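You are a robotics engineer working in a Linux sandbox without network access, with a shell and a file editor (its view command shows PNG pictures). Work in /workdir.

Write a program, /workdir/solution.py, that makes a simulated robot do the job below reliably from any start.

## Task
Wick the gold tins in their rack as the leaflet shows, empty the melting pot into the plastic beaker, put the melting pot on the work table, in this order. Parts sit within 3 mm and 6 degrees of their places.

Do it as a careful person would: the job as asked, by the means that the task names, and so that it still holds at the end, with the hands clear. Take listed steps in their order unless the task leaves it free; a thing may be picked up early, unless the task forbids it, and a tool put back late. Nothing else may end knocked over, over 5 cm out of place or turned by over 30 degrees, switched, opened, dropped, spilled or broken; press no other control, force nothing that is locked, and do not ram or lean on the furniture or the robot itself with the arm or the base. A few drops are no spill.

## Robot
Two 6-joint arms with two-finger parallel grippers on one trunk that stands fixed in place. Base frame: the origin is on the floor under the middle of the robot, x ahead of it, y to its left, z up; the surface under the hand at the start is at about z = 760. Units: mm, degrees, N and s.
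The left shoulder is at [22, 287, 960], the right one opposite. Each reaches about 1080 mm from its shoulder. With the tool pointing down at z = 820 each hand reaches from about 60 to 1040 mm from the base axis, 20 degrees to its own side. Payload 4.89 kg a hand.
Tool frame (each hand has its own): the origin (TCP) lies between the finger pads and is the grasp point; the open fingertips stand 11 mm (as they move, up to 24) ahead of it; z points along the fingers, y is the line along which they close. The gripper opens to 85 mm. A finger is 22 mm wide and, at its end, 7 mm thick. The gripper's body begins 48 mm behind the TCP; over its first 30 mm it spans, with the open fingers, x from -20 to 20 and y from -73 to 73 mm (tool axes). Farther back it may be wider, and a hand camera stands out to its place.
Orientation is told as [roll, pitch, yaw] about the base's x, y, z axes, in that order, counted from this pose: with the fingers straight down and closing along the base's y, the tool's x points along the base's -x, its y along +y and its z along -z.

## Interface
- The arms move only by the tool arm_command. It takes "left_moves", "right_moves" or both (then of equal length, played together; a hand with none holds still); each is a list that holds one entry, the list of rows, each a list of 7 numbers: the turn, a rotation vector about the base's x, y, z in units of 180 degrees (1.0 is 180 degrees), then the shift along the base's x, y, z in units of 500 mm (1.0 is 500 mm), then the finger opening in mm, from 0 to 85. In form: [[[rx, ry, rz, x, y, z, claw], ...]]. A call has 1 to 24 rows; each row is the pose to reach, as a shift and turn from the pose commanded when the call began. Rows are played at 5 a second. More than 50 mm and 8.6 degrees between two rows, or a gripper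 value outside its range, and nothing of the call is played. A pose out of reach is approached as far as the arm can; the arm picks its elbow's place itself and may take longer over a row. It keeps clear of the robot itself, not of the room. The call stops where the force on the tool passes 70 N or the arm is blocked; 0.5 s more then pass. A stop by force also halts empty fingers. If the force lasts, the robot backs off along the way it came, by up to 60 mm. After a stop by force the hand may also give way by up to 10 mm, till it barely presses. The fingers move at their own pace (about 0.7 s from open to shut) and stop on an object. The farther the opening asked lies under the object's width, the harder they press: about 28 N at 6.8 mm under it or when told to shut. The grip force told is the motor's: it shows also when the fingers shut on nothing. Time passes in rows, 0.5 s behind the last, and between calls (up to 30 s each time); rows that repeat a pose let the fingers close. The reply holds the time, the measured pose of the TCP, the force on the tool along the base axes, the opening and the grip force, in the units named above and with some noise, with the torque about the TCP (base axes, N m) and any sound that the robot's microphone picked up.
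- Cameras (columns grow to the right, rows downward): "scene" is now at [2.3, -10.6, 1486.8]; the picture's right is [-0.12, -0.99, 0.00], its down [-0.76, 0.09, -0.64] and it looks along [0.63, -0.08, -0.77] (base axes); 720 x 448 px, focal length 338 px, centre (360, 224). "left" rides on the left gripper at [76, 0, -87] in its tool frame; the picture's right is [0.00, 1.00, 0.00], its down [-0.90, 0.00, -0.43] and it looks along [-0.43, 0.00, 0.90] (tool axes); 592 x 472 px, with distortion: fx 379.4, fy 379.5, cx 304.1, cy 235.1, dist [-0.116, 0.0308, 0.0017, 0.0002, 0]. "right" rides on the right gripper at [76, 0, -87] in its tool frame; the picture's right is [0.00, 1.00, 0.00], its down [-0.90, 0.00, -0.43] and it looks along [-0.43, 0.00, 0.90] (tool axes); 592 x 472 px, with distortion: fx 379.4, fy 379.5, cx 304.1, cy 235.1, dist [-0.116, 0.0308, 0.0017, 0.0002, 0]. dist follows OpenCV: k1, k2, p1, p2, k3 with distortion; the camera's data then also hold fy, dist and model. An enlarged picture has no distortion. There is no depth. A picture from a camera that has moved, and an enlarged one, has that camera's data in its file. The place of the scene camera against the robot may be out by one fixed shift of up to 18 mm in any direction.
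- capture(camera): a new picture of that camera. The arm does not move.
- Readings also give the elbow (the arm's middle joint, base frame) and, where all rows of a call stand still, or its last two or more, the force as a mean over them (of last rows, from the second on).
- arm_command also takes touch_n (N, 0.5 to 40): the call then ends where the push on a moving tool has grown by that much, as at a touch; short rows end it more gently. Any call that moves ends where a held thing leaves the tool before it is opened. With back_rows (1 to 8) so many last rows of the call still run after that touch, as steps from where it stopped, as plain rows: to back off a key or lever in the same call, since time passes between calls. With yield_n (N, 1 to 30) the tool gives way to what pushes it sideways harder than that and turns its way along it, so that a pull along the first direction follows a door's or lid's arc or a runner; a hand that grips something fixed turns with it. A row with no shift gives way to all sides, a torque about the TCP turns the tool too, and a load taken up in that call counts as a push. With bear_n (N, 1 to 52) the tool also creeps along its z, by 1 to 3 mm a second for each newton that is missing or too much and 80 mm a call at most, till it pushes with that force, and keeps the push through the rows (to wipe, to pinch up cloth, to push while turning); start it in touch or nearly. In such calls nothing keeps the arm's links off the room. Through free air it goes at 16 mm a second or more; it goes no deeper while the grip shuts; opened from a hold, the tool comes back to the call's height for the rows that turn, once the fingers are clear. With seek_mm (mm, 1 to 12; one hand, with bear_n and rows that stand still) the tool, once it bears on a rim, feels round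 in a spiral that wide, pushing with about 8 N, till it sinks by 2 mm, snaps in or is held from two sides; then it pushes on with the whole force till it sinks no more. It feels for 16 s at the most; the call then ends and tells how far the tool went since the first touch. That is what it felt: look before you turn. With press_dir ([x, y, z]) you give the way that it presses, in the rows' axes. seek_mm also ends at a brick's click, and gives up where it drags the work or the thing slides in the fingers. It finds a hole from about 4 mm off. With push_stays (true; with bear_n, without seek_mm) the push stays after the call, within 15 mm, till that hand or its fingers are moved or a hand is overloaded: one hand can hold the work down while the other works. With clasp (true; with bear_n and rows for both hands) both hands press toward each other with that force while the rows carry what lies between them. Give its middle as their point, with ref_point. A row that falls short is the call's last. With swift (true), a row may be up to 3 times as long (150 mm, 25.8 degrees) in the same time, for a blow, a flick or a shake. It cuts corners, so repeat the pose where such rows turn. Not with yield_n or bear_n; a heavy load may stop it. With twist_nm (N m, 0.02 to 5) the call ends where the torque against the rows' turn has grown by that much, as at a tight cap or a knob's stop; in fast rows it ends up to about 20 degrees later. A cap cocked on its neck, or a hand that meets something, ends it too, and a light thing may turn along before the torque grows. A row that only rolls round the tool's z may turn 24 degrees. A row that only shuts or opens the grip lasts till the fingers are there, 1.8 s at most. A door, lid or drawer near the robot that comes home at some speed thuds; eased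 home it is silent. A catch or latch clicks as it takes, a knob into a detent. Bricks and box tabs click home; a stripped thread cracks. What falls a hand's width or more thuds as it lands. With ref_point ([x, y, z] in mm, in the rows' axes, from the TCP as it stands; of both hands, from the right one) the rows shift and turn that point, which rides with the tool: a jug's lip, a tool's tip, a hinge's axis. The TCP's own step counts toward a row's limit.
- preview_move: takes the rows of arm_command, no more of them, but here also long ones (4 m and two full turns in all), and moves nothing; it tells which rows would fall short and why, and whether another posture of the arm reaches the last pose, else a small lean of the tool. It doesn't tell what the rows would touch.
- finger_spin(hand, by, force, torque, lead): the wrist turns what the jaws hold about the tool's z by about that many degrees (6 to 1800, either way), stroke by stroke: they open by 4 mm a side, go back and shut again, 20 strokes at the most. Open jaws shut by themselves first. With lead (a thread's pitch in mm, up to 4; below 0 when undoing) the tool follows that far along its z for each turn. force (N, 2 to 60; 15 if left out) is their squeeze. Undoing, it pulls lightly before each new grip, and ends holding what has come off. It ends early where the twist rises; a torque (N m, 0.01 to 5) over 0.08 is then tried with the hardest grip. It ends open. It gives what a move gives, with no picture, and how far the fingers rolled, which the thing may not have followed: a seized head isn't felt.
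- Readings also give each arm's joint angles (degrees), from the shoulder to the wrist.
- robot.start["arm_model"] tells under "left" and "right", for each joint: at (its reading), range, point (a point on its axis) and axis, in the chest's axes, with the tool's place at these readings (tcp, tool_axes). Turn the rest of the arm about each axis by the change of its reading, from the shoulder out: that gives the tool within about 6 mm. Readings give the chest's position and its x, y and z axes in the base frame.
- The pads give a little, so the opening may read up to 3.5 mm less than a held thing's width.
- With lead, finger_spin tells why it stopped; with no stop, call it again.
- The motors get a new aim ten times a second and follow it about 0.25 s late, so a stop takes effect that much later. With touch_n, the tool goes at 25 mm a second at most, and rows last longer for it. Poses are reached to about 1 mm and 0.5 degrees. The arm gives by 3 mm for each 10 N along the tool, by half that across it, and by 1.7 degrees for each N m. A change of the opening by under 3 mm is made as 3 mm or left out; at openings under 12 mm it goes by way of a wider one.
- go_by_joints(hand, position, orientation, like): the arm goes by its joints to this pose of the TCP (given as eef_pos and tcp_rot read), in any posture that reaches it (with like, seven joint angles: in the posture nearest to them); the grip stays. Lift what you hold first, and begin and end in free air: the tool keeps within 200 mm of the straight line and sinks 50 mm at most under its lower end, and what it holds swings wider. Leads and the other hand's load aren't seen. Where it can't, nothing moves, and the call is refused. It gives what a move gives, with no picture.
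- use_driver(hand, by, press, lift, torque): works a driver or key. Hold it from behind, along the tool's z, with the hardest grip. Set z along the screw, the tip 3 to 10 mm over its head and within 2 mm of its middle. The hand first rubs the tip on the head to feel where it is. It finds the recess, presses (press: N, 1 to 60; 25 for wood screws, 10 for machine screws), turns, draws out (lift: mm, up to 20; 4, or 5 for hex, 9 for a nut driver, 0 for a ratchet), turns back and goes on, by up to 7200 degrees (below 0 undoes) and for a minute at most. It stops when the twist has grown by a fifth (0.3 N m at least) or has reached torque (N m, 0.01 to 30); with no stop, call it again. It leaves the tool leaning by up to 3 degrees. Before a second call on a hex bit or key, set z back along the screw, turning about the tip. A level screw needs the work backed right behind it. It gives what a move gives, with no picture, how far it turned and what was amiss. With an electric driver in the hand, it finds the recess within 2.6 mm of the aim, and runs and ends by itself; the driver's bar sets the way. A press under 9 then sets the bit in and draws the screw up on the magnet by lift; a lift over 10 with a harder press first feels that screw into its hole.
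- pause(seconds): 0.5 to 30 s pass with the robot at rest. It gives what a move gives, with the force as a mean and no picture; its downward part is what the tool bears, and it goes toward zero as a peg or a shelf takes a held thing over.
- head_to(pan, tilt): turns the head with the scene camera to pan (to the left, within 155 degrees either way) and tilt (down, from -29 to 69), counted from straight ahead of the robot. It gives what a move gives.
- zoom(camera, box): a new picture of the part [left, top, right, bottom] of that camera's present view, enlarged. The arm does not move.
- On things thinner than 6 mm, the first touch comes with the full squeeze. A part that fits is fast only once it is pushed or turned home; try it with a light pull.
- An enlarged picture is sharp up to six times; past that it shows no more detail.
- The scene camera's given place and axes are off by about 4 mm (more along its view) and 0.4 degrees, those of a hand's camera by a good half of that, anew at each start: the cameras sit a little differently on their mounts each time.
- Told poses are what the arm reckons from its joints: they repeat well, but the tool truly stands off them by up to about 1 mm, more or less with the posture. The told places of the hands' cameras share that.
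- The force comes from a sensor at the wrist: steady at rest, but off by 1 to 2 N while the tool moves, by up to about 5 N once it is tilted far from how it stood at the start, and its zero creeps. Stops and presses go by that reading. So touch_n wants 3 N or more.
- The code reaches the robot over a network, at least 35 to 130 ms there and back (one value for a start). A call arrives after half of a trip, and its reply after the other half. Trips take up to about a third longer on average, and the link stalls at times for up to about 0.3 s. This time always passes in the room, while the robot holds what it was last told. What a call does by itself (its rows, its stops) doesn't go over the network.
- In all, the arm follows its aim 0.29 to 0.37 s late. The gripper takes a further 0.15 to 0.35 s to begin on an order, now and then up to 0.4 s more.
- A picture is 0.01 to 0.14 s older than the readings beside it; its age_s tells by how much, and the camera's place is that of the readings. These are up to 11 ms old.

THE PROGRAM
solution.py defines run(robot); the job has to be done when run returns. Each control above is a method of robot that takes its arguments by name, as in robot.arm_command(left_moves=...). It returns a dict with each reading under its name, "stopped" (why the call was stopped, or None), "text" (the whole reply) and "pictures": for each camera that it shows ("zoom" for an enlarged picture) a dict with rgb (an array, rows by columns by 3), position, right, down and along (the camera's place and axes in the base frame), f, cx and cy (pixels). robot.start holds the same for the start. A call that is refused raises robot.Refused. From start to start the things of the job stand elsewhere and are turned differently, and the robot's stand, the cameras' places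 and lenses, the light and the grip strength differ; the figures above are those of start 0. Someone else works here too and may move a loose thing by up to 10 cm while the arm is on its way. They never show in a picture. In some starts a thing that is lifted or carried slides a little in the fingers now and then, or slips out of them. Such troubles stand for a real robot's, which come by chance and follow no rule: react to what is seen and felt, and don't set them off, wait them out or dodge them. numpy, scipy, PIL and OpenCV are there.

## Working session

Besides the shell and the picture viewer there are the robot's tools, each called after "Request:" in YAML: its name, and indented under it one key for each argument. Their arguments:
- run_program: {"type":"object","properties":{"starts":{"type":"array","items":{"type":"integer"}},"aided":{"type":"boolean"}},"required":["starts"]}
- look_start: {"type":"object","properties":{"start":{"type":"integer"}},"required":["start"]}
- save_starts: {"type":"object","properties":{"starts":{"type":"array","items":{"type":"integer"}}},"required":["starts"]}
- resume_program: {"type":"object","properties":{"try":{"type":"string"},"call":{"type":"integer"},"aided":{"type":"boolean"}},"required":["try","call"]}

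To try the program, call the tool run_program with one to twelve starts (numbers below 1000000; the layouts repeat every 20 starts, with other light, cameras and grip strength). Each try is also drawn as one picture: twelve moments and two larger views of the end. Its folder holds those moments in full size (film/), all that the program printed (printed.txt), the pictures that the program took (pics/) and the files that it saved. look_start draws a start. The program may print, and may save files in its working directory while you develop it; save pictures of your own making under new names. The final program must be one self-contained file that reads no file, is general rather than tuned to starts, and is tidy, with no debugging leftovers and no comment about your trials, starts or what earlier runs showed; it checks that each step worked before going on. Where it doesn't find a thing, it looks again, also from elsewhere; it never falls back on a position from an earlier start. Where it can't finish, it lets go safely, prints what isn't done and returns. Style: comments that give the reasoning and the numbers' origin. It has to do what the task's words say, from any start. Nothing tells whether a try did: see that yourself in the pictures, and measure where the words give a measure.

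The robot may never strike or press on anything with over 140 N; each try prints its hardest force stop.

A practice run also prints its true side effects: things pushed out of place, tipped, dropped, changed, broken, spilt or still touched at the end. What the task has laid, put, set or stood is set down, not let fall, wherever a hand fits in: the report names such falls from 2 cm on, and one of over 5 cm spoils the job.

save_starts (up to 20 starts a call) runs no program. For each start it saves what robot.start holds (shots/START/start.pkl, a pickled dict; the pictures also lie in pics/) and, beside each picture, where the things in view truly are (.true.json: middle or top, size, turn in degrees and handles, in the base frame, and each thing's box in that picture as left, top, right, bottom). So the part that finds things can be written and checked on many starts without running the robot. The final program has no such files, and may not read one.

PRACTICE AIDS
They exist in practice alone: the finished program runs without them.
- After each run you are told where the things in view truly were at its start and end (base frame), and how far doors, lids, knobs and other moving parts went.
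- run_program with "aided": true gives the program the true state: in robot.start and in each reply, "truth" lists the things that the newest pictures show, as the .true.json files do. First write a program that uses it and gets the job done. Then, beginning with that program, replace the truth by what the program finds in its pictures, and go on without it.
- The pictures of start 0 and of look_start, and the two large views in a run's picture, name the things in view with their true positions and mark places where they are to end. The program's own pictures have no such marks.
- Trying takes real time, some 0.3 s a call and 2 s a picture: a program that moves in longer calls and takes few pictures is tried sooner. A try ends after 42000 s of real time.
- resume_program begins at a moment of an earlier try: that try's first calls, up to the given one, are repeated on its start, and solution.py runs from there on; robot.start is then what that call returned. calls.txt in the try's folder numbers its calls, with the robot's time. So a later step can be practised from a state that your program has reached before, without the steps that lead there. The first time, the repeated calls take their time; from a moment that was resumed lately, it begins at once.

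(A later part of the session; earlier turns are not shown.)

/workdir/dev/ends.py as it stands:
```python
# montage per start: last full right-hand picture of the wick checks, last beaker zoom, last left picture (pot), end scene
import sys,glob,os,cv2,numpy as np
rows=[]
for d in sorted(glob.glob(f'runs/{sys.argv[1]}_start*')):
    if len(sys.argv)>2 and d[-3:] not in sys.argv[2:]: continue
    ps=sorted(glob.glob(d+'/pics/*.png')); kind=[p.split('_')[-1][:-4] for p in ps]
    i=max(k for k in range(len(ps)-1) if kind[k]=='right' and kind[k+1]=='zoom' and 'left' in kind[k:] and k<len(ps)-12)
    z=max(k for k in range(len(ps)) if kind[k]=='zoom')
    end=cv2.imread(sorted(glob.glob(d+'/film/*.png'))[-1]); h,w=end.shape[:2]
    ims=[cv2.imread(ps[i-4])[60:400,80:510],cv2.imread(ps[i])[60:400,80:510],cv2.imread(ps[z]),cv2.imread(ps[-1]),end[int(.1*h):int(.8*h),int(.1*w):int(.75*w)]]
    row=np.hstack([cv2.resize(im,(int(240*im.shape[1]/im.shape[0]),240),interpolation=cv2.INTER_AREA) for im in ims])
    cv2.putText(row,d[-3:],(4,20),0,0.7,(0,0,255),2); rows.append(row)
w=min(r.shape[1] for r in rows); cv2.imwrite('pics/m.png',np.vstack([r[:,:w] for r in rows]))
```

View /workdir/pics/m1.png

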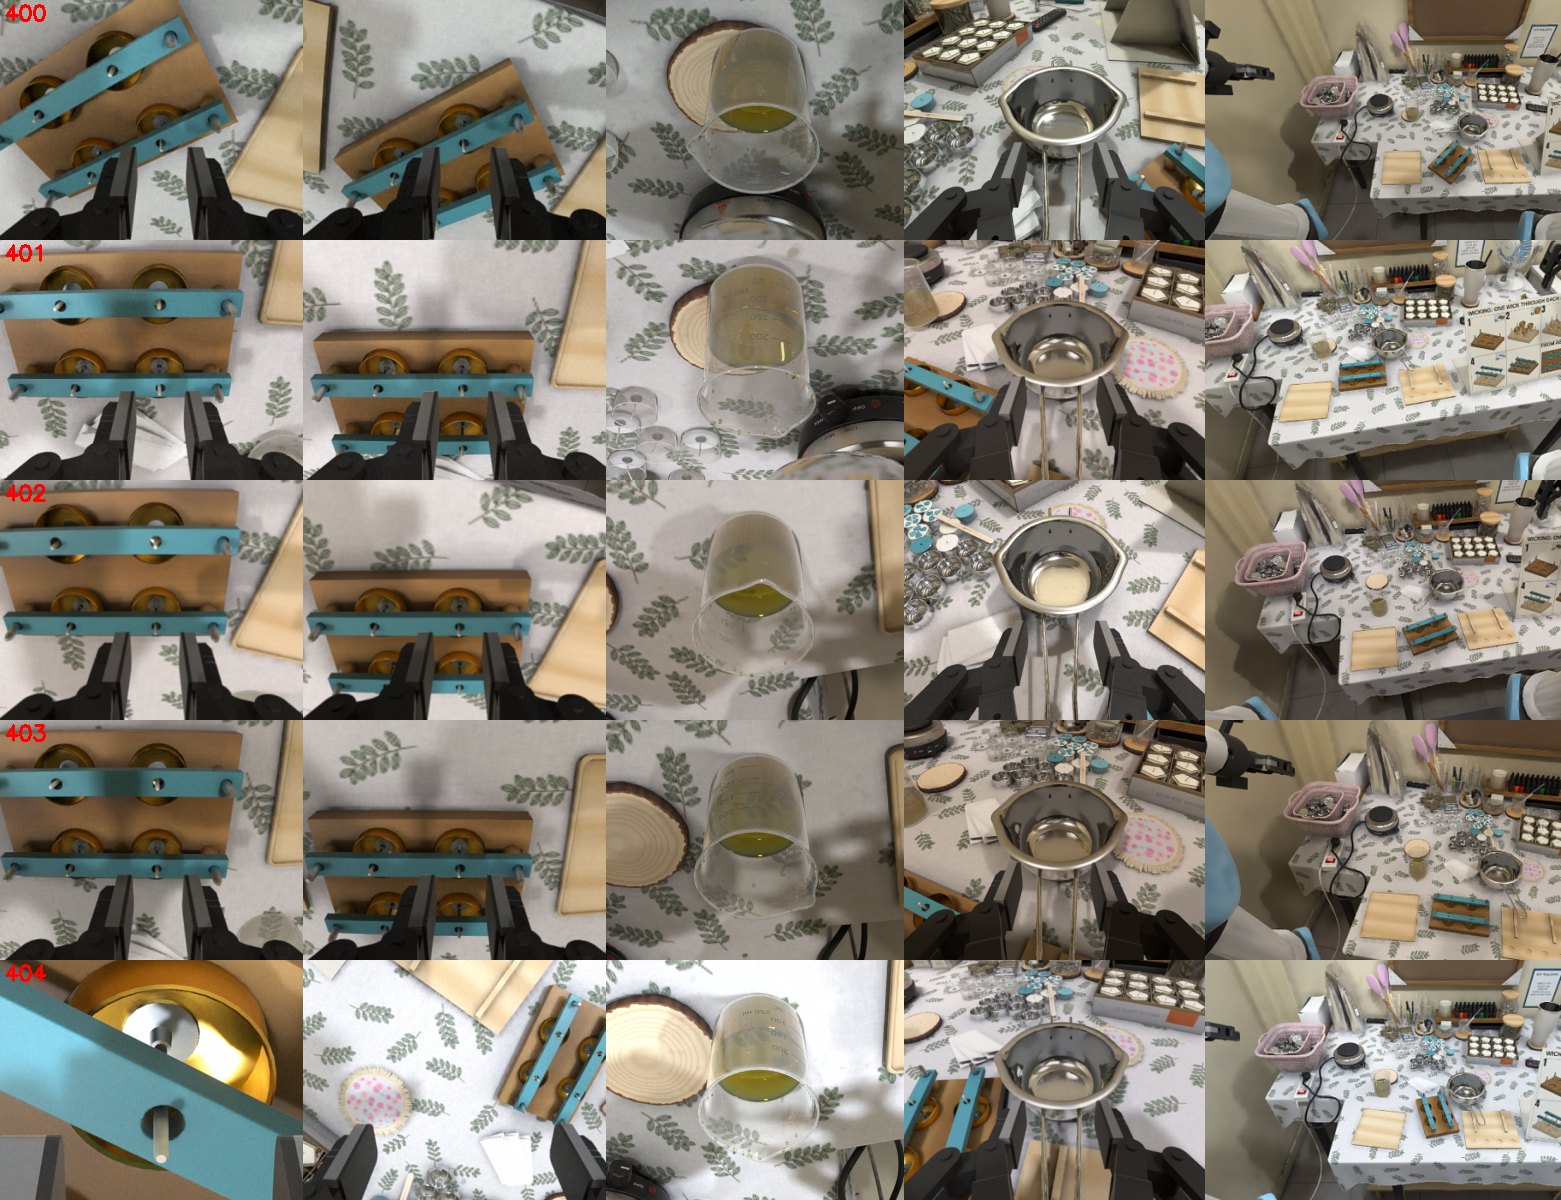

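View /workdir/pics/m.png

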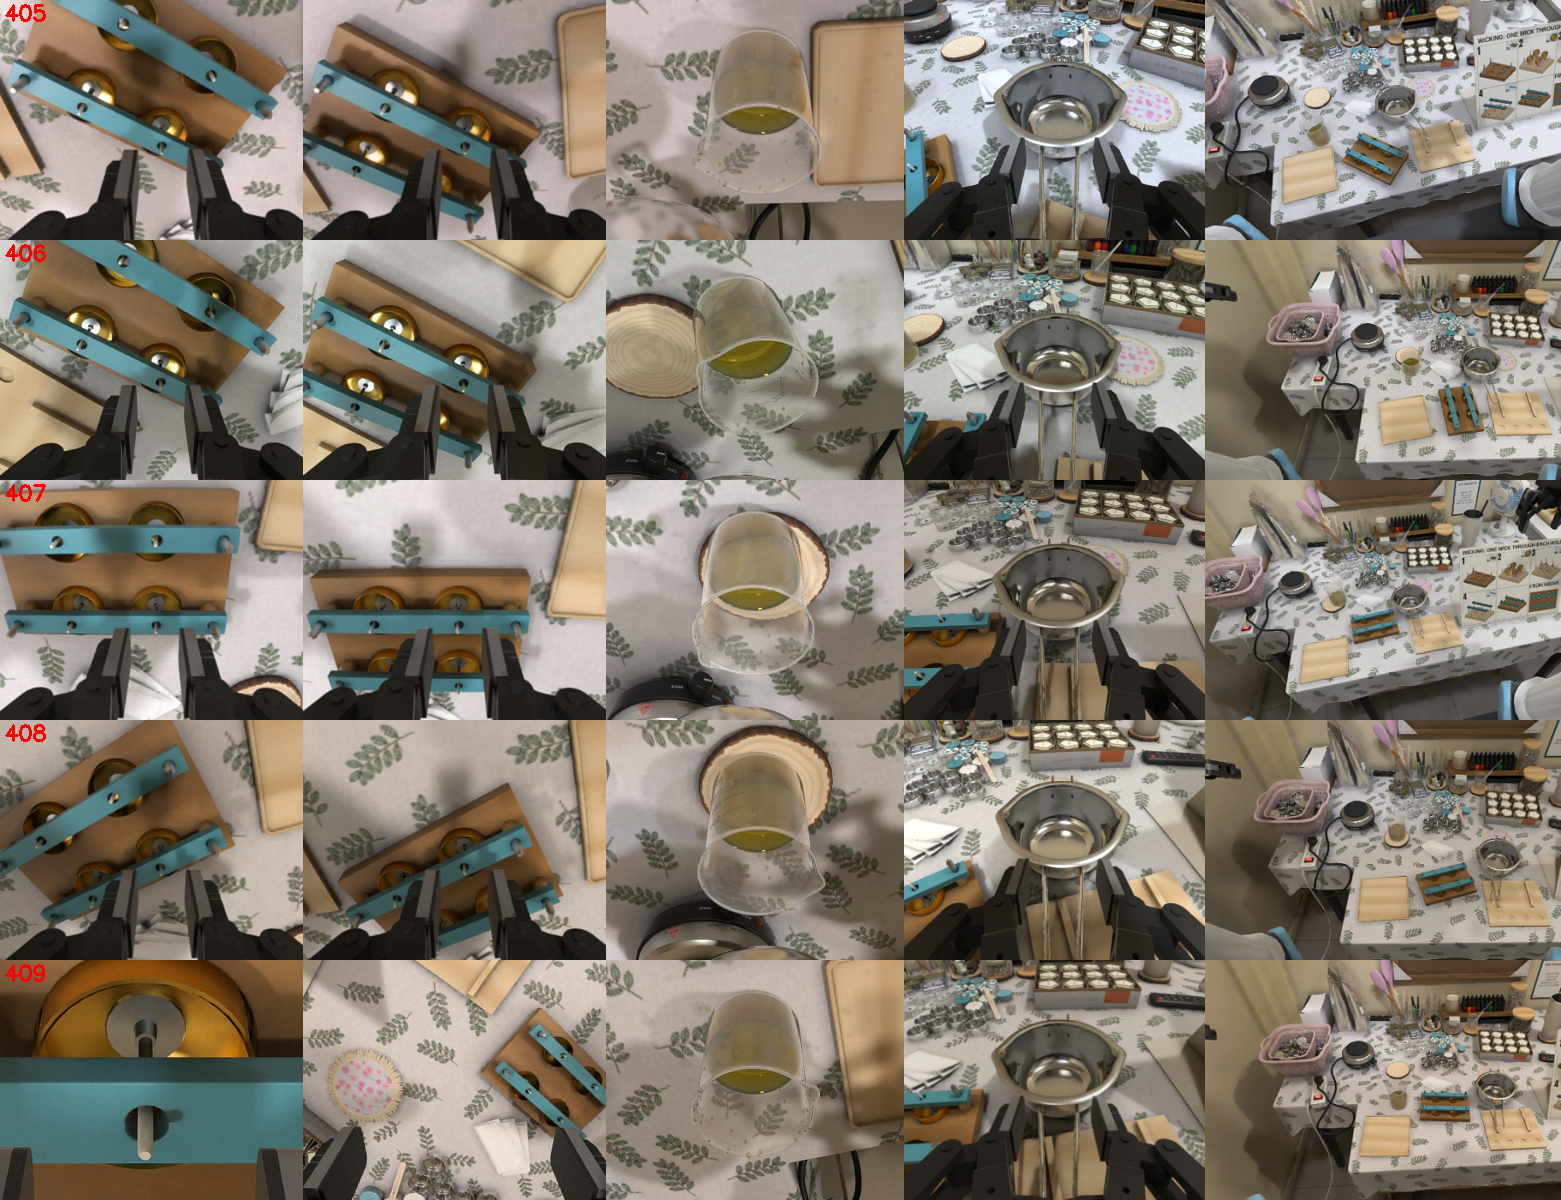

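Request:
run_program:
  starts: [410,411,412,413,414,415,416,417,418,419]

```text
start 410: the program ran to its end; ended at 710 s after 384 calls; force stops 0; side effects: none; picture: runs/048_start410/film.png
truly, at the start (base frame, mm): wicking rack middle [541.0, 11.0, 790.0], turned -6.0 degrees; gold tealight tin middle [557.0, 264.0, 773.0], turned -91.0 degrees; gold tealight tin middle [556.0, 192.0, 773.0], turned -91.0 degrees; gold tealight tin middle [486.0, 265.0, 773.0], turned -91.0 degrees; gold tealight tin middle [502.0, 177.0, 773.0], turned -177.0 degrees; tabbed wick middle [408.0, -113.0, 780.0], turned -42.0 degrees; tabbed wick middle [419.0, -233.0, 780.0], turned -135.0 degrees; tabbed wick middle [476.0, -200.0, 784.0], turned -87.0 degrees; tabbed wick middle [407.0, -288.0, 780.0], turned -35.0 degrees; wick bar middle [535.0, -175.0, 779.0], turned -87.0 degrees; wick bar middle [585.0, -172.0, 779.0], turned -87.0 degrees; melting pot middle [820.0, 378.0, 864.0], turned -107.0 degrees; plastic beaker middle [673.0, 162.0, 816.0], turned 164.0 degrees; work table top [815.0, -273.0, 760.0], turned -90.0 degrees; tin board middle [521.0, 229.0, 764.0], turned -91.0 degrees; wood slice coaster middle [697.0, 188.0, 765.0], turned -65.0 degrees
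truly, at the end (base frame, mm): wicking rack middle [541.0, 11.0, 790.0], turned -6.0 degrees; gold tealight tin middle [575.0, 38.0, 781.0], turned -150.0 degrees; gold tealight tin middle [506.0, -17.0, 781.0], turned -90.0 degrees; gold tealight tin middle [514.0, 44.0, 781.0], turned -90.0 degrees; gold tealight tin middle [568.0, -24.0, 781.0], turned -177.0 degrees; tabbed wick middle [575.0, 38.0, 793.0], turned -42.0 degrees; tabbed wick middle [568.0, -24.0, 793.0], turned -135.0 degrees; tabbed wick middle [506.0, -17.0, 793.0], turned -35.0 degrees; wick bar middle [544.0, 42.0, 800.0], turned -6.0 degrees; wick bar middle [537.0, -20.0, 800.0], turned -6.0 degrees; melting pot middle [655.0, -89.0, 792.0], turned -75.0 degrees; plastic beaker middle [673.0, 162.0, 816.0], turned 164.0 degrees; work table top [815.0, -273.0, 760.0], turned -90.0 degrees; wicking leaflet middle [599.0, -523.0, 893.0], turned -92.0 degrees; power strip switch middle [652.0, 510.0, 790.0], turned to 12.0 degrees (shut -12.0, open 12.0)
truly, parts that move: power strip switch turns from -12 (shut) to 12 (open) degrees: 12 at the start, 12 to 12 on the way, 12 at the end
Looking again, as the right hand lost its load.
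The tins are wicked, the wax is in the beaker and the melting pot stands on the table.

start 411: the program ran to its end; ended at 624 s after 344 calls; force stops 0; side effects: none; picture: runs/048_start411/film.png
truly, at the start (base frame, mm): wicking rack middle [535.0, -16.0, 790.0], turned 165.0 degrees; gold tealight tin middle [535.0, 240.0, 773.0], turned -180.0 degrees; gold tealight tin middle [537.0, 162.0, 773.0], turned -123.0 degrees; gold tealight tin middle [427.0, 213.0, 773.0], turned 131.0 degrees; gold tealight tin middle [453.0, 132.0, 773.0], turned 7.0 degrees; tabbed wick middle [460.0, -160.0, 784.0], turned -84.0 degrees; tabbed wick middle [465.0, -204.0, 784.0], turned -84.0 degrees; tabbed wick middle [469.0, -248.0, 784.0], turned -84.0 degrees; wick bar middle [527.0, -219.0, 779.0], turned -84.0 degrees; wick bar middle [576.0, -214.0, 779.0], turned -84.0 degrees; melting pot middle [832.0, 324.0, 864.0], turned -109.0 degrees; plastic beaker middle [698.0, 150.0, 805.0], turned -37.0 degrees; work table top [815.0, -323.0, 760.0], turned -90.0 degrees; power strip switch middle [669.0, 462.0, 790.0], turned to 12.0 degrees (shut -12.0, open 12.0); wick board middle [522.0, -220.0, 767.0], turned -84.0 degrees; hot plate plug middle [750.0, 463.0, 790.0], turned -90.0 degrees
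truly, at the end (base frame, mm): wicking rack middle [535.0, -16.0, 790.0], turned 165.0 degrees; gold tealight tin middle [513.0, 22.0, 781.0], turned -172.0 degrees; gold tealight tin middle [498.0, -38.0, 781.0], turned -122.0 degrees; gold tealight tin middle [573.0, 6.0, 781.0], turned 145.0 degrees; gold tealight tin middle [557.0, -54.0, 781.0], turned 6.0 degrees; tabbed wick middle [573.0, 6.0, 793.0], turned -84.0 degrees; tabbed wick middle [557.0, -54.0, 793.0], turned -84.0 degrees; tabbed wick middle [497.0, -38.0, 793.0], turned -14.0 degrees; wick bar middle [528.0, -46.0, 800.0], turned -15.0 degrees; wick bar middle [543.0, 13.0, 800.0], turned -15.0 degrees; melting pot middle [629.0, -139.0, 792.0], turned -84.0 degrees; plastic beaker middle [698.0, 150.0, 805.0], turned -37.0 degrees; work table top [815.0, -323.0, 760.0], turned -90.0 degrees; wicking leaflet middle [609.0, -560.0, 893.0], turned -87.0 degrees
truly, parts that move: power strip switch turns from -12 (shut) to 12 (open) degrees: 12 at the start, 12 to 12 on the way, 12 at the end; heat dial turns from 0 (shut) to 180 (open) degrees: 0 at the start, 0 to 0 on the way, 0 at the end
The tins are wicked, the wax is in the beaker and the melting pot stands on the table.

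start 412: the program ran to its end; ended at 699 s after 414 calls; force stops 0; side effects: none; picture: runs/048_start412/film.png
truly, at the start (base frame, mm): wicking rack middle [421.0, -15.0, 790.0], turned -171.0 degrees; gold tealight tin middle [424.0, 224.0, 773.0], turned -78.0 degrees; gold tealight tin middle [440.0, 154.0, 773.0], turned -78.0 degrees; gold tealight tin middle [354.0, 208.0, 773.0], turned -78.0 degrees; gold tealight tin middle [369.0, 138.0, 773.0], turned -78.0 degrees; tabbed wick middle [438.0, -172.0, 780.0], turned -8.0 degrees; wick bar middle [355.0, -235.0, 779.0], turned -90.0 degrees; wick bar middle [405.0, -235.0, 779.0], turned -90.0 degrees; melting pot middle [684.0, 320.0, 864.0], turned -105.0 degrees; plastic beaker middle [585.0, 121.0, 810.0], turned 88.0 degrees; work table top [665.0, -322.0, 760.0], turned -90.0 degrees; fringed coaster middle [618.0, -234.0, 762.0], turned -90.0 degrees; paper tissue middle [581.0, -13.0, 767.0], its own corners [[585.0, 36.0, 766.0], [581.0, 36.0, 766.0], [581.0, 36.0, 767.0], [585.0, 36.0, 767.0]], 29% lying open; wicked tealight tin middle [667.0, -81.0, 770.0], turned 4.0 degrees; paper tissue middle [574.0, -2.0, 765.0], its own corners [[588.0, 46.0, 762.0], [584.0, 47.0, 762.0], [584.0, 46.0, 763.0], [588.0, 45.0, 764.0]], 28% lying open; glass votive candle middle [739.0, -230.0, 786.0], turned -84.0 degrees
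truly, at the end (base frame, mm): wicking rack middle [421.0, -15.0, 790.0], turned -171.0 degrees; gold tealight tin middle [386.0, 10.0, 781.0], turned -76.0 degrees; gold tealight tin middle [396.0, -51.0, 781.0], turned -75.0 degrees; gold tealight tin middle [447.0, 20.0, 781.0], turned -105.0 degrees; gold tealight tin middle [457.0, -41.0, 781.0], turned -76.0 degrees; tabbed wick middle [457.0, -41.0, 793.0], turned 148.0 degrees; tabbed wick middle [395.0, -51.0, 794.0], turned 107.0 degrees; tabbed wick middle [446.0, 21.0, 793.0], turned -8.0 degrees; wick bar middle [426.0, -45.0, 800.0], turned 9.0 degrees; wick bar middle [416.0, 15.0, 800.0], turned 10.0 degrees; melting pot middle [502.0, -124.0, 792.0], turned -90.0 degrees; plastic beaker middle [584.0, 123.0, 810.0], turned 87.0 degrees; work table top [665.0, -322.0, 760.0], turned -90.0 degrees; wicking leaflet middle [416.0, -556.0, 893.0], turned -88.0 degrees; empty tealight tin middle [675.0, 506.0, 868.0], turned -93.0 degrees; empty tealight tin middle [649.0, 578.0, 870.0], turned -107.0 degrees
truly, parts that move: power strip switch turns from -12 (shut) to 12 (open) degrees: 12 at the start, 12 to 12 on the way, 12 at the end; heat dial turns from 0 (shut) to 180 (open) degrees: 0 at the start, 0 to 0 on the way, 0 at the end
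The tins are wicked, the wax is in the beaker and the melting pot stands on the table.

start 413: the program ran to its end; ended at 639 s after 339 calls; force stops 0; side effects: none; picture: runs/048_start413/film.png
truly, at the start (base frame, mm): wicking rack middle [530.0, -109.0, 790.0], turned -101.0 degrees; gold tealight tin middle [512.0, 129.0, 773.0], turned -88.0 degrees; gold tealight tin middle [514.0, 57.0, 773.0], turned -88.0 degrees; gold tealight tin middle [440.0, 127.0, 773.0], turned -88.0 degrees; gold tealight tin middle [448.0, 36.0, 773.0], turned 90.0 degrees; tabbed wick middle [432.0, -248.0, 784.0], turned -89.0 degrees; tabbed wick middle [592.0, -250.0, 780.0], turned -139.0 degrees; tabbed wick middle [432.0, -336.0, 784.0], turned -89.0 degrees; tabbed wick middle [594.0, -396.0, 780.0], turned 102.0 degrees; wick bar middle [492.0, -314.0, 779.0], turned -89.0 degrees; wick bar middle [542.0, -313.0, 779.0], turned -89.0 degrees; melting pot middle [824.0, 224.0, 864.0], turned -108.0 degrees; plastic beaker middle [691.0, 26.0, 805.0], turned 139.0 degrees; work table top [815.0, -423.0, 760.0], turned -90.0 degrees; tin board middle [477.0, 92.0, 764.0], turned -88.0 degrees
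truly, at the end (base frame, mm): wicking rack middle [530.0, -109.0, 790.0], turned -101.0 degrees; gold tealight tin middle [566.0, -85.0, 781.0], turned -88.0 degrees; gold tealight tin middle [494.0, -134.0, 781.0], turned -14.0 degrees; gold tealight tin middle [505.0, -74.0, 781.0], turned -88.0 degrees; gold tealight tin middle [555.0, -146.0, 781.0], turned 135.0 degrees; tabbed wick middle [566.0, -84.0, 793.0], turned -89.0 degrees; tabbed wick middle [555.0, -145.0, 793.0], turned -89.0 degrees; tabbed wick middle [493.0, -133.0, 794.0], turned 117.0 degrees; wick bar middle [560.0, -115.0, 800.0], turned -101.0 degrees; wick bar middle [500.0, -103.0, 800.0], turned -101.0 degrees; melting pot middle [601.0, -285.0, 792.0], turned -96.0 degrees; plastic beaker middle [691.0, 26.0, 805.0], turned 139.0 degrees; work table top [815.0, -423.0, 760.0], turned -90.0 degrees; wicking leaflet middle [615.0, -664.0, 893.0], turned -88.0 degrees; wick board middle [487.0, -314.0, 767.0], turned -89.0 degrees; power strip switch middle [660.0, 361.0, 790.0], turned to 12.0 degrees (shut -12.0, open 12.0)
truly, parts that move: power strip switch turns from -12 (shut) to 12 (open) degrees: 12 at the start, 12 to 12 on the way, 12 at the end; heat dial turns from 0 (shut) to 180 (open) degrees: 0 at the start, 0 to 0 on the way, 0 at the end
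The tins are wicked, the wax is in the beaker and the melting pot stands on the table.

start 414: the program ran to its end; ended at 687 s after 364 calls; force stops 0; side effects: none; picture: runs/048_start414/film.png
truly, at the start (base frame, mm): wicking rack middle [401.0, -22.0, 790.0], turned -86.0 degrees; gold tealight tin middle [435.0, 202.0, 773.0], turned -152.0 degrees; gold tealight tin middle [435.0, 138.0, 773.0], turned -86.0 degrees; gold tealight tin middle [358.0, 205.0, 773.0], turned -86.0 degrees; gold tealight tin middle [354.0, 131.0, 773.0], turned 59.0 degrees; tabbed wick middle [327.0, -335.0, 780.0], turned -46.0 degrees; tabbed wick middle [488.0, -224.0, 780.0], turned -59.0 degrees; tabbed wick middle [345.0, -257.0, 784.0], turned -90.0 degrees; tabbed wick middle [491.0, -291.0, 780.0], turned -30.0 degrees; wick bar middle [405.0, -235.0, 779.0], turned -90.0 degrees; wick bar middle [455.0, -235.0, 779.0], turned -90.0 degrees; melting pot middle [732.0, 324.0, 864.0], turned -109.0 degrees; plastic beaker middle [594.0, 129.0, 805.0], turned 57.0 degrees; work table top [715.0, -322.0, 760.0], turned -90.0 degrees; tin board middle [397.0, 171.0, 764.0], turned -86.0 degrees
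truly, at the end (base frame, mm): wicking rack middle [401.0, -22.0, 790.0], turned -86.0 degrees; gold tealight tin middle [369.0, 7.0, 781.0], turned -150.0 degrees; gold tealight tin middle [373.0, -55.0, 781.0], turned -73.0 degrees; gold tealight tin middle [431.0, 11.0, 781.0], turned -87.0 degrees; gold tealight tin middle [435.0, -51.0, 781.0], turned -46.0 degrees; tabbed wick middle [430.0, 11.0, 793.0], turned -90.0 degrees; wick bar middle [433.0, -21.0, 800.0], turned -86.0 degrees; wick bar middle [370.0, -24.0, 800.0], turned -86.0 degrees; melting pot middle [513.0, -157.0, 792.0], turned -85.0 degrees; plastic beaker middle [594.0, 129.0, 805.0], turned 57.0 degrees; work table top [715.0, -322.0, 760.0], turned -90.0 degrees; wicking leaflet middle [507.0, -570.0, 893.0], turned -98.0 degrees; power strip switch middle [569.0, 463.0, 790.0], turned to 12.0 degrees (shut -12.0, open 12.0); empty tealight tin middle [699.0, 578.0, 870.0], turned -107.0 degrees; empty tealight tin middle [725.0, 506.0, 868.0], turned -93.0 degrees; empty tealight tin middle [700.0, 546.0, 855.0], turned -90.0 degrees
truly, parts that move: power strip switch turns from -12 (shut) to 12 (open) degrees: 12 at the start, 12 to 12 on the way, 12 at the end; heat dial turns from 0 (shut) to 180 (open) degrees: 0 at the start, 0 to 0 on the way, 0 at the end
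The tins are wicked, the wax is in the beaker and the melting pot stands on the table.

start 415: the program ran to its end; ended at 723 s after 372 calls; force stops 0; side effects: none; picture: runs/048_start415/film.png
truly, at the start (base frame, mm): wicking rack middle [440.0, -12.0, 790.0], turned -81.0 degrees; gold tealight tin middle [465.0, 218.0, 773.0], turned -95.0 degrees; gold tealight tin middle [459.0, 146.0, 773.0], turned -95.0 degrees; gold tealight tin middle [393.0, 224.0, 773.0], turned -95.0 degrees; gold tealight tin middle [371.0, 141.0, 773.0], turned 98.0 degrees; tabbed wick middle [307.0, -235.0, 780.0], turned 164.0 degrees; tabbed wick middle [375.0, -135.0, 780.0], turned 15.0 degrees; tabbed wick middle [319.0, -334.0, 780.0], turned 13.0 degrees; wick bar middle [405.0, -235.0, 779.0], turned -90.0 degrees; wick bar middle [455.0, -235.0, 779.0], turned -90.0 degrees; melting pot middle [721.0, 322.0, 864.0], turned -110.0 degrees; plastic beaker middle [635.0, 116.0, 816.0], turned 5.0 degrees; work table top [715.0, -323.0, 760.0], turned -90.0 degrees; wick board middle [400.0, -235.0, 767.0], turned -90.0 degrees; fringed coaster middle [668.0, -234.0, 762.0], turned -90.0 degrees; tin board middle [426.0, 185.0, 764.0], turned -95.0 degrees
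truly, at the end (base frame, mm): wicking rack middle [439.0, -12.0, 790.0], turned -81.0 degrees; gold tealight tin middle [404.0, 14.0, 781.0], turned -95.0 degrees; gold tealight tin middle [413.0, -47.0, 781.0], turned -124.0 degrees; gold tealight tin middle [465.0, 23.0, 781.0], turned -95.0 degrees; gold tealight tin middle [475.0, -39.0, 781.0], turned 98.0 degrees; tabbed wick middle [475.0, -38.0, 794.0], turned 12.0 degrees; wick bar middle [409.0, -16.0, 800.0], turned -81.0 degrees; wick bar middle [470.0, -7.0, 800.0], turned -81.0 degrees; melting pot middle [564.0, -140.0, 792.0], turned -70.0 degrees; plastic beaker middle [635.0, 116.0, 816.0], turned 5.0 degrees; work table top [715.0, -323.0, 760.0], turned -90.0 degrees; wicking leaflet middle [514.0, -573.0, 893.0], turned -86.0 degrees; power strip switch middle [561.0, 463.0, 790.0], turned to 12.0 degrees (shut -12.0, open 12.0); empty tealight tin middle [699.0, 578.0, 870.0], turned -107.0 degrees; empty tealight tin middle [725.0, 506.0, 868.0], turned -93.0 degrees; empty tealight tin middle [700.0, 546.0, 855.0], turned -90.0 degrees
truly, parts that move: power strip switch turns from -12 (shut) to 12 (open) degrees: 12 at the start, 12 to 12 on the way, 12 at the end; heat dial turns from 0 (shut) to 180 (open) degrees: 0 at the start, 0 to 0 on the way, 0 at the end
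Looking again, as there is no tin between the fingers.
The tins are wicked, the wax is in the beaker and the melting pot stands on the table.

start 416: the program ran to its end; ended at 649 s after 346 calls; force stops 0; side effects: none; picture: runs/048_start416/film.png
truly, at the start (base frame, mm): wicking rack middle [471.0, 80.0, 790.0], turned 141.0 degrees; gold tealight tin middle [475.0, 322.0, 773.0], turned -85.0 degrees; gold tealight tin middle [481.0, 250.0, 773.0], turned -85.0 degrees; gold tealight tin middle [381.0, 331.0, 773.0], turned 68.0 degrees; gold tealight tin middle [410.0, 243.0, 773.0], turned -85.0 degrees; tabbed wick middle [357.0, -116.0, 780.0], turned 160.0 degrees; tabbed wick middle [395.0, -113.0, 784.0], turned -90.0 degrees; tabbed wick middle [389.0, -238.0, 780.0], turned -83.0 degrees; tabbed wick middle [395.0, -201.0, 784.0], turned -90.0 degrees; wick bar middle [455.0, -135.0, 779.0], turned -90.0 degrees; wick bar middle [505.0, -135.0, 779.0], turned -90.0 degrees; melting pot middle [787.0, 423.0, 864.0], turned -101.0 degrees; plastic beaker middle [602.0, 244.0, 805.0], turned 145.0 degrees; work table top [765.0, -222.0, 760.0], turned -90.0 degrees; wick board middle [450.0, -135.0, 767.0], turned -90.0 degrees; tin board middle [442.0, 282.0, 764.0], turned -85.0 degrees
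truly, at the end (base frame, mm): wicking rack middle [471.0, 80.0, 790.0], turned 141.0 degrees; gold tealight tin middle [427.0, 75.0, 781.0], turned -86.0 degrees; gold tealight tin middle [476.0, 36.0, 781.0], turned -101.0 degrees; gold tealight tin middle [466.0, 123.0, 781.0], turned -37.0 degrees; gold tealight tin middle [514.0, 85.0, 781.0], turned -159.0 degrees; tabbed wick middle [514.0, 85.0, 793.0], turned 160.0 degrees; tabbed wick middle [465.0, 123.0, 793.0], turned -90.0 degrees; wick bar middle [489.0, 104.0, 800.0], turned -39.0 degrees; wick bar middle [452.0, 55.0, 800.0], turned -39.0 degrees; melting pot middle [565.0, -56.0, 792.0], turned -85.0 degrees; plastic beaker middle [602.0, 244.0, 805.0], turned 145.0 degrees; work table top [765.0, -222.0, 760.0], turned -90.0 degrees; wicking leaflet middle [560.0, -458.0, 893.0], turned -87.0 degrees; power strip switch middle [606.0, 536.0, 790.0], turned to 12.0 degrees (shut -12.0, open 12.0); tin board middle [442.0, 282.0, 764.0], turned -85.0 degrees; hot plate plug middle [686.0, 548.0, 790.0], turned -82.0 degrees
truly, parts that move: power strip switch turns from -12 (shut) to 12 (open) degrees: 12 at the start, 12 to 12 on the way, 12 at the end
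The tins are wicked, the wax is in the beaker and the melting pot stands on the table.

start 417: the program ran to its end; ended at 650 s after 346 calls; force stops 0; side effects: none; picture: runs/048_start417/film.png
truly, at the start (base frame, mm): wicking rack middle [571.0, 81.0, 790.0], turned 170.0 degrees; gold tealight tin middle [527.0, 292.0, 773.0], turned -97.0 degrees; gold tealight tin middle [518.0, 221.0, 773.0], turned -97.0 degrees; gold tealight tin middle [456.0, 302.0, 773.0], turned -97.0 degrees; gold tealight tin middle [446.0, 230.0, 773.0], turned -97.0 degrees; tabbed wick middle [412.0, -113.0, 780.0], turned -21.0 degrees; tabbed wick middle [436.0, -33.0, 780.0], turned 42.0 degrees; tabbed wick middle [412.0, -163.0, 780.0], turned 83.0 degrees; tabbed wick middle [590.0, -198.0, 780.0], turned -142.0 degrees; wick bar middle [505.0, -135.0, 779.0], turned -90.0 degrees; wick bar middle [555.0, -135.0, 779.0], turned -90.0 degrees; melting pot middle [850.0, 427.0, 864.0], turned -101.0 degrees; plastic beaker middle [620.0, 337.0, 805.0], turned -177.0 degrees; work table top [815.0, -222.0, 760.0], turned -90.0 degrees
truly, at the end (base frame, mm): wicking rack middle [571.0, 81.0, 790.0], turned 170.0 degrees; gold tealight tin middle [535.0, 57.0, 781.0], turned -99.0 degrees; gold tealight tin middle [595.0, 46.0, 781.0], turned -98.0 degrees; gold tealight tin middle [545.0, 118.0, 781.0], turned -98.0 degrees; gold tealight tin middle [606.0, 107.0, 781.0], turned -98.0 degrees; tabbed wick middle [607.0, 107.0, 793.0], turned 42.0 degrees; tabbed wick middle [595.0, 46.0, 793.0], turned 83.0 degrees; tabbed wick middle [535.0, 57.0, 793.0], turned -142.0 degrees; wick bar middle [566.0, 51.0, 800.0], turned -11.0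 degrees; wick bar middle [576.0, 113.0, 800.0], turned -10.0 degrees; melting pot middle [609.0, -65.0, 792.0], turned -90.0 degrees; plastic beaker middle [620.0, 337.0, 805.0], turned -177.0 degrees; work table top [815.0, -222.0, 760.0], turned -90.0 degrees; wicking leaflet middle [620.0, -461.0, 893.0], turned -90.0 degrees; power strip switch middle [670.0, 541.0, 790.0], turned to 12.0 degrees (shut -12.0, open 12.0)
truly, parts that move: power strip switch turns from -12 (shut) to 12 (open) degrees: 12 at the start, 12 to 12 on the way, 12 at the end
The tins are wicked, the wax is in the beaker and the melting pot stands on the table.

start 418: the program ran to its end; ended at 688 s after 366 calls; force stops 0; side effects: none; picture: runs/048_start418/film.png
truly, at the start (base frame, mm): wicking rack middle [509.0, 33.0, 790.0], turned -91.0 degrees; gold tealight tin middle [540.0, 260.0, 773.0], turned -88.0 degrees; gold tealight tin middle [543.0, 188.0, 773.0], turned -88.0 degrees; gold tealight tin middle [482.0, 274.0, 773.0], turned 3.0 degrees; gold tealight tin middle [471.0, 185.0, 773.0], turned -88.0 degrees; tabbed wick middle [409.0, -205.0, 780.0], turned -153.0 degrees; tabbed wick middle [475.0, -82.0, 780.0], turned -86.0 degrees; tabbed wick middle [594.0, -129.0, 780.0], turned -135.0 degrees; tabbed wick middle [445.0, -251.0, 784.0], turned -90.0 degrees; wick bar middle [505.0, -185.0, 779.0], turned -90.0 degrees; wick bar middle [555.0, -185.0, 779.0], turned -90.0 degrees; melting pot middle [813.0, 381.0, 864.0], turned -105.0 degrees; plastic beaker middle [678.0, 152.0, 805.0], turned -115.0 degrees; work table top [815.0, -272.0, 760.0], turned -90.0 degrees; wick board middle [500.0, -185.0, 767.0], turned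 -90.0 degrees
truly, at the end (base frame, mm): wicking rack middle [509.0, 32.0, 790.0], turned -91.0 degrees; gold tealight tin middle [479.0, 64.0, 781.0], turned -59.0 degrees; gold tealight tin middle [477.0, 2.0, 781.0], turned -45.0 degrees; gold tealight tin middle [541.0, 62.0, 781.0], turned -12.0 degrees; gold tealight tin middle [539.0, 0.0, 781.0], turned -103.0 degrees; tabbed wick middle [539.0, 0.0, 793.0], turned -153.0 degrees; wick bar middle [540.0, 31.0, 800.0], turned -91.0 degrees; wick bar middle [478.0, 33.0, 800.0], turned -91.0 degrees; melting pot middle [628.0, -102.0, 792.0], turned -75.0 degrees; plastic beaker middle [678.0, 152.0, 805.0], turned -115.0 degrees; work table top [815.0, -272.0, 760.0], turned -90.0 degrees; wicking leaflet middle [605.0, -530.0, 893.0], turned -87.0 degrees; power strip switch middle [642.0, 507.0, 790.0], turned to 12.0 degrees (shut -12.0, open 12.0)
truly, parts that move: power strip switch turns from -12 (shut) to 12 (open) degrees: 12 at the start, 12 to 12 on the way, 12 at the end
The tins are wicked, the wax is in the beaker and the melting pot stands on the table.

start 419: the program ran to its end; ended at 645 s after 344 calls; force stops 0; side effects: none; picture: runs/048_start419/film.png
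truly, at the start (base frame, mm): wicking rack middle [466.0, 33.0, 790.0], turned -128.0 degrees; gold tealight tin middle [511.0, 289.0, 773.0], turned 3.0 degrees; gold tealight tin middle [536.0, 181.0, 773.0], turned -13.0 degrees; gold tealight tin middle [457.0, 273.0, 773.0], turned -92.0 degrees; gold tealight tin middle [478.0, 200.0, 773.0], turned -15.0 degrees; tabbed wick middle [542.0, -236.0, 780.0], turned -79.0 degrees; tabbed wick middle [403.0, -168.0, 784.0], turned -94.0 degrees; tabbed wick middle [363.0, -238.0, 780.0], turned -37.0 degrees; tabbed wick middle [363.0, -278.0, 780.0], turned -54.0 degrees; wick bar middle [462.0, -194.0, 779.0], turned -94.0 degrees; wick bar middle [512.0, -197.0, 779.0], turned -94.0 degrees; melting pot middle [781.0, 375.0, 864.0], turned -100.0 degrees; plastic beaker middle [664.0, 215.0, 805.0], turned 97.0 degrees; work table top [765.0, -273.0, 760.0], turned -90.0 degrees; wick board middle [457.0, -193.0, 767.0], turned -94.0 degrees
truly, at the end (base frame, mm): wicking rack middle [466.0, 33.0, 790.0], turned -128.0 degrees; gold tealight tin middle [461.0, 76.0, 781.0], turned 3.0 degrees; gold tealight tin middle [471.0, -11.0, 781.0], turned -13.0 degrees; gold tealight tin middle [509.0, 39.0, 781.0], turned -91.0 degrees; gold tealight tin middle [423.0, 27.0, 781.0], turned -22.0 degrees; tabbed wick middle [510.0, 39.0, 793.0], turned -37.0 degrees; tabbed wick middle [472.0, -10.0, 793.0], turned -54.0 degrees; wick bar middle [442.0, 52.0, 800.0], turned -128.0 degrees; wick bar middle [491.0, 13.0, 800.0], turned -128.0 degrees; melting pot middle [572.0, -108.0, 792.0], turned -70.0 degrees; plastic beaker middle [664.0, 215.0, 805.0], turned 97.0 degrees; work table top [765.0, -273.0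, 760.0], turned -90.0 degrees; wicking leaflet middle [561.0, -521.0, 893.0], turned -91.0 degrees; power strip switch middle [599.0, 487.0, 790.0], turned to 12.0 degrees (shut -12.0, open 12.0); hot plate plug middle [679.0, 499.0, 790.0], turned -81.0 degrees; power strip middle [643.0, 494.0, 774.0], turned -81.0 degrees
truly, parts that move: power strip switch turns from -12 (shut) to 12 (open) degrees: 12 at the start, 12 to 12 on the way, 12 at the end; heat dial turns from 0 (shut) to 180 (open) degrees: 0 at the start, 0 to 0 on the way, 0 at the end
The tins are wicked, the wax is in the beaker and the melting pot stands on the table.
```

```bash
cd /workdir; ls runs/047_start409/pics | grep png | sed -n 4,26p | tr '\n' ' '; python3 - <<'EOF'
import glob,cv2,numpy as np
ps=sorted(glob.glob('runs/047_start409/pics/*.png'))[13:22]
ims=[]
for p in ps:
    im=cv2.resize(cv2.imread(p),(444,354)); cv2.putText(im,p.split('/')[-1],(4,20),0,0.7,(0,0,255),2); ims.append(im)
cv2.imwrite('pics/m.png',np.vstack([np.hstack(ims[i:i+3]) for i in (0,3,6)]))
EOF
```

```text
004_scene.png 007_left.png 009_left.png 012_left.png 014_left.png 017_left.png 019_left.png 022_left.png 025_left.png 028_zoom.png 030_zoom.png 033_zoom.png 041_left.png 044_zoom.png 046_zoom.png 049_zoom.png 051_zoom.png 054_zoom.png 062_left.png 063_zoom.png 075_left.png 076_zoom.png 079_zoom.png 
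```

View /workdir/pics/m.png

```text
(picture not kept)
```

```bash
cd /workdir; python3 dev/ends.py 048 410 411 412 413 414; cp pics/m.png pics/m1.png; python3 dev/ends.py 048 415 416 417 418 419; cp pics/m.png pics/m2.png
python3 - <<'EOF'
import glob,cv2,numpy as np
cols=[]
for d in sorted(glob.glob('runs/048_start*')):
    ps=sorted(glob.glob(d+'/pics/*.png')); kind=[p.split('_')[-1][:-4] for p in ps]; num=[int(p.split('/')[-1][:3]) for p in ps]
    idx=[k+1 for k in range(len(ps)-1) if kind[k]=='right' and kind[k+1]=='zoom' and num[k+1]==num[k]+1 and k<len(ps)-12][-4:]
    row=np.hstack([cv2.resize(cv2.imread(ps[k]),(200,160),interpolation=cv2.INTER_AREA) for k in idx]); cv2.putText(row,d[-3:],(4,20),0,0.7,(0,0,255),2); cols.append(row)
cv2.imwrite('pics/m3.png',np.hstack([np.vstack(cols[:5]),np.full((800,12,3),255,np.uint8),np.vstack(cols[5:])]))
EOF
```

```text
(no output)
```

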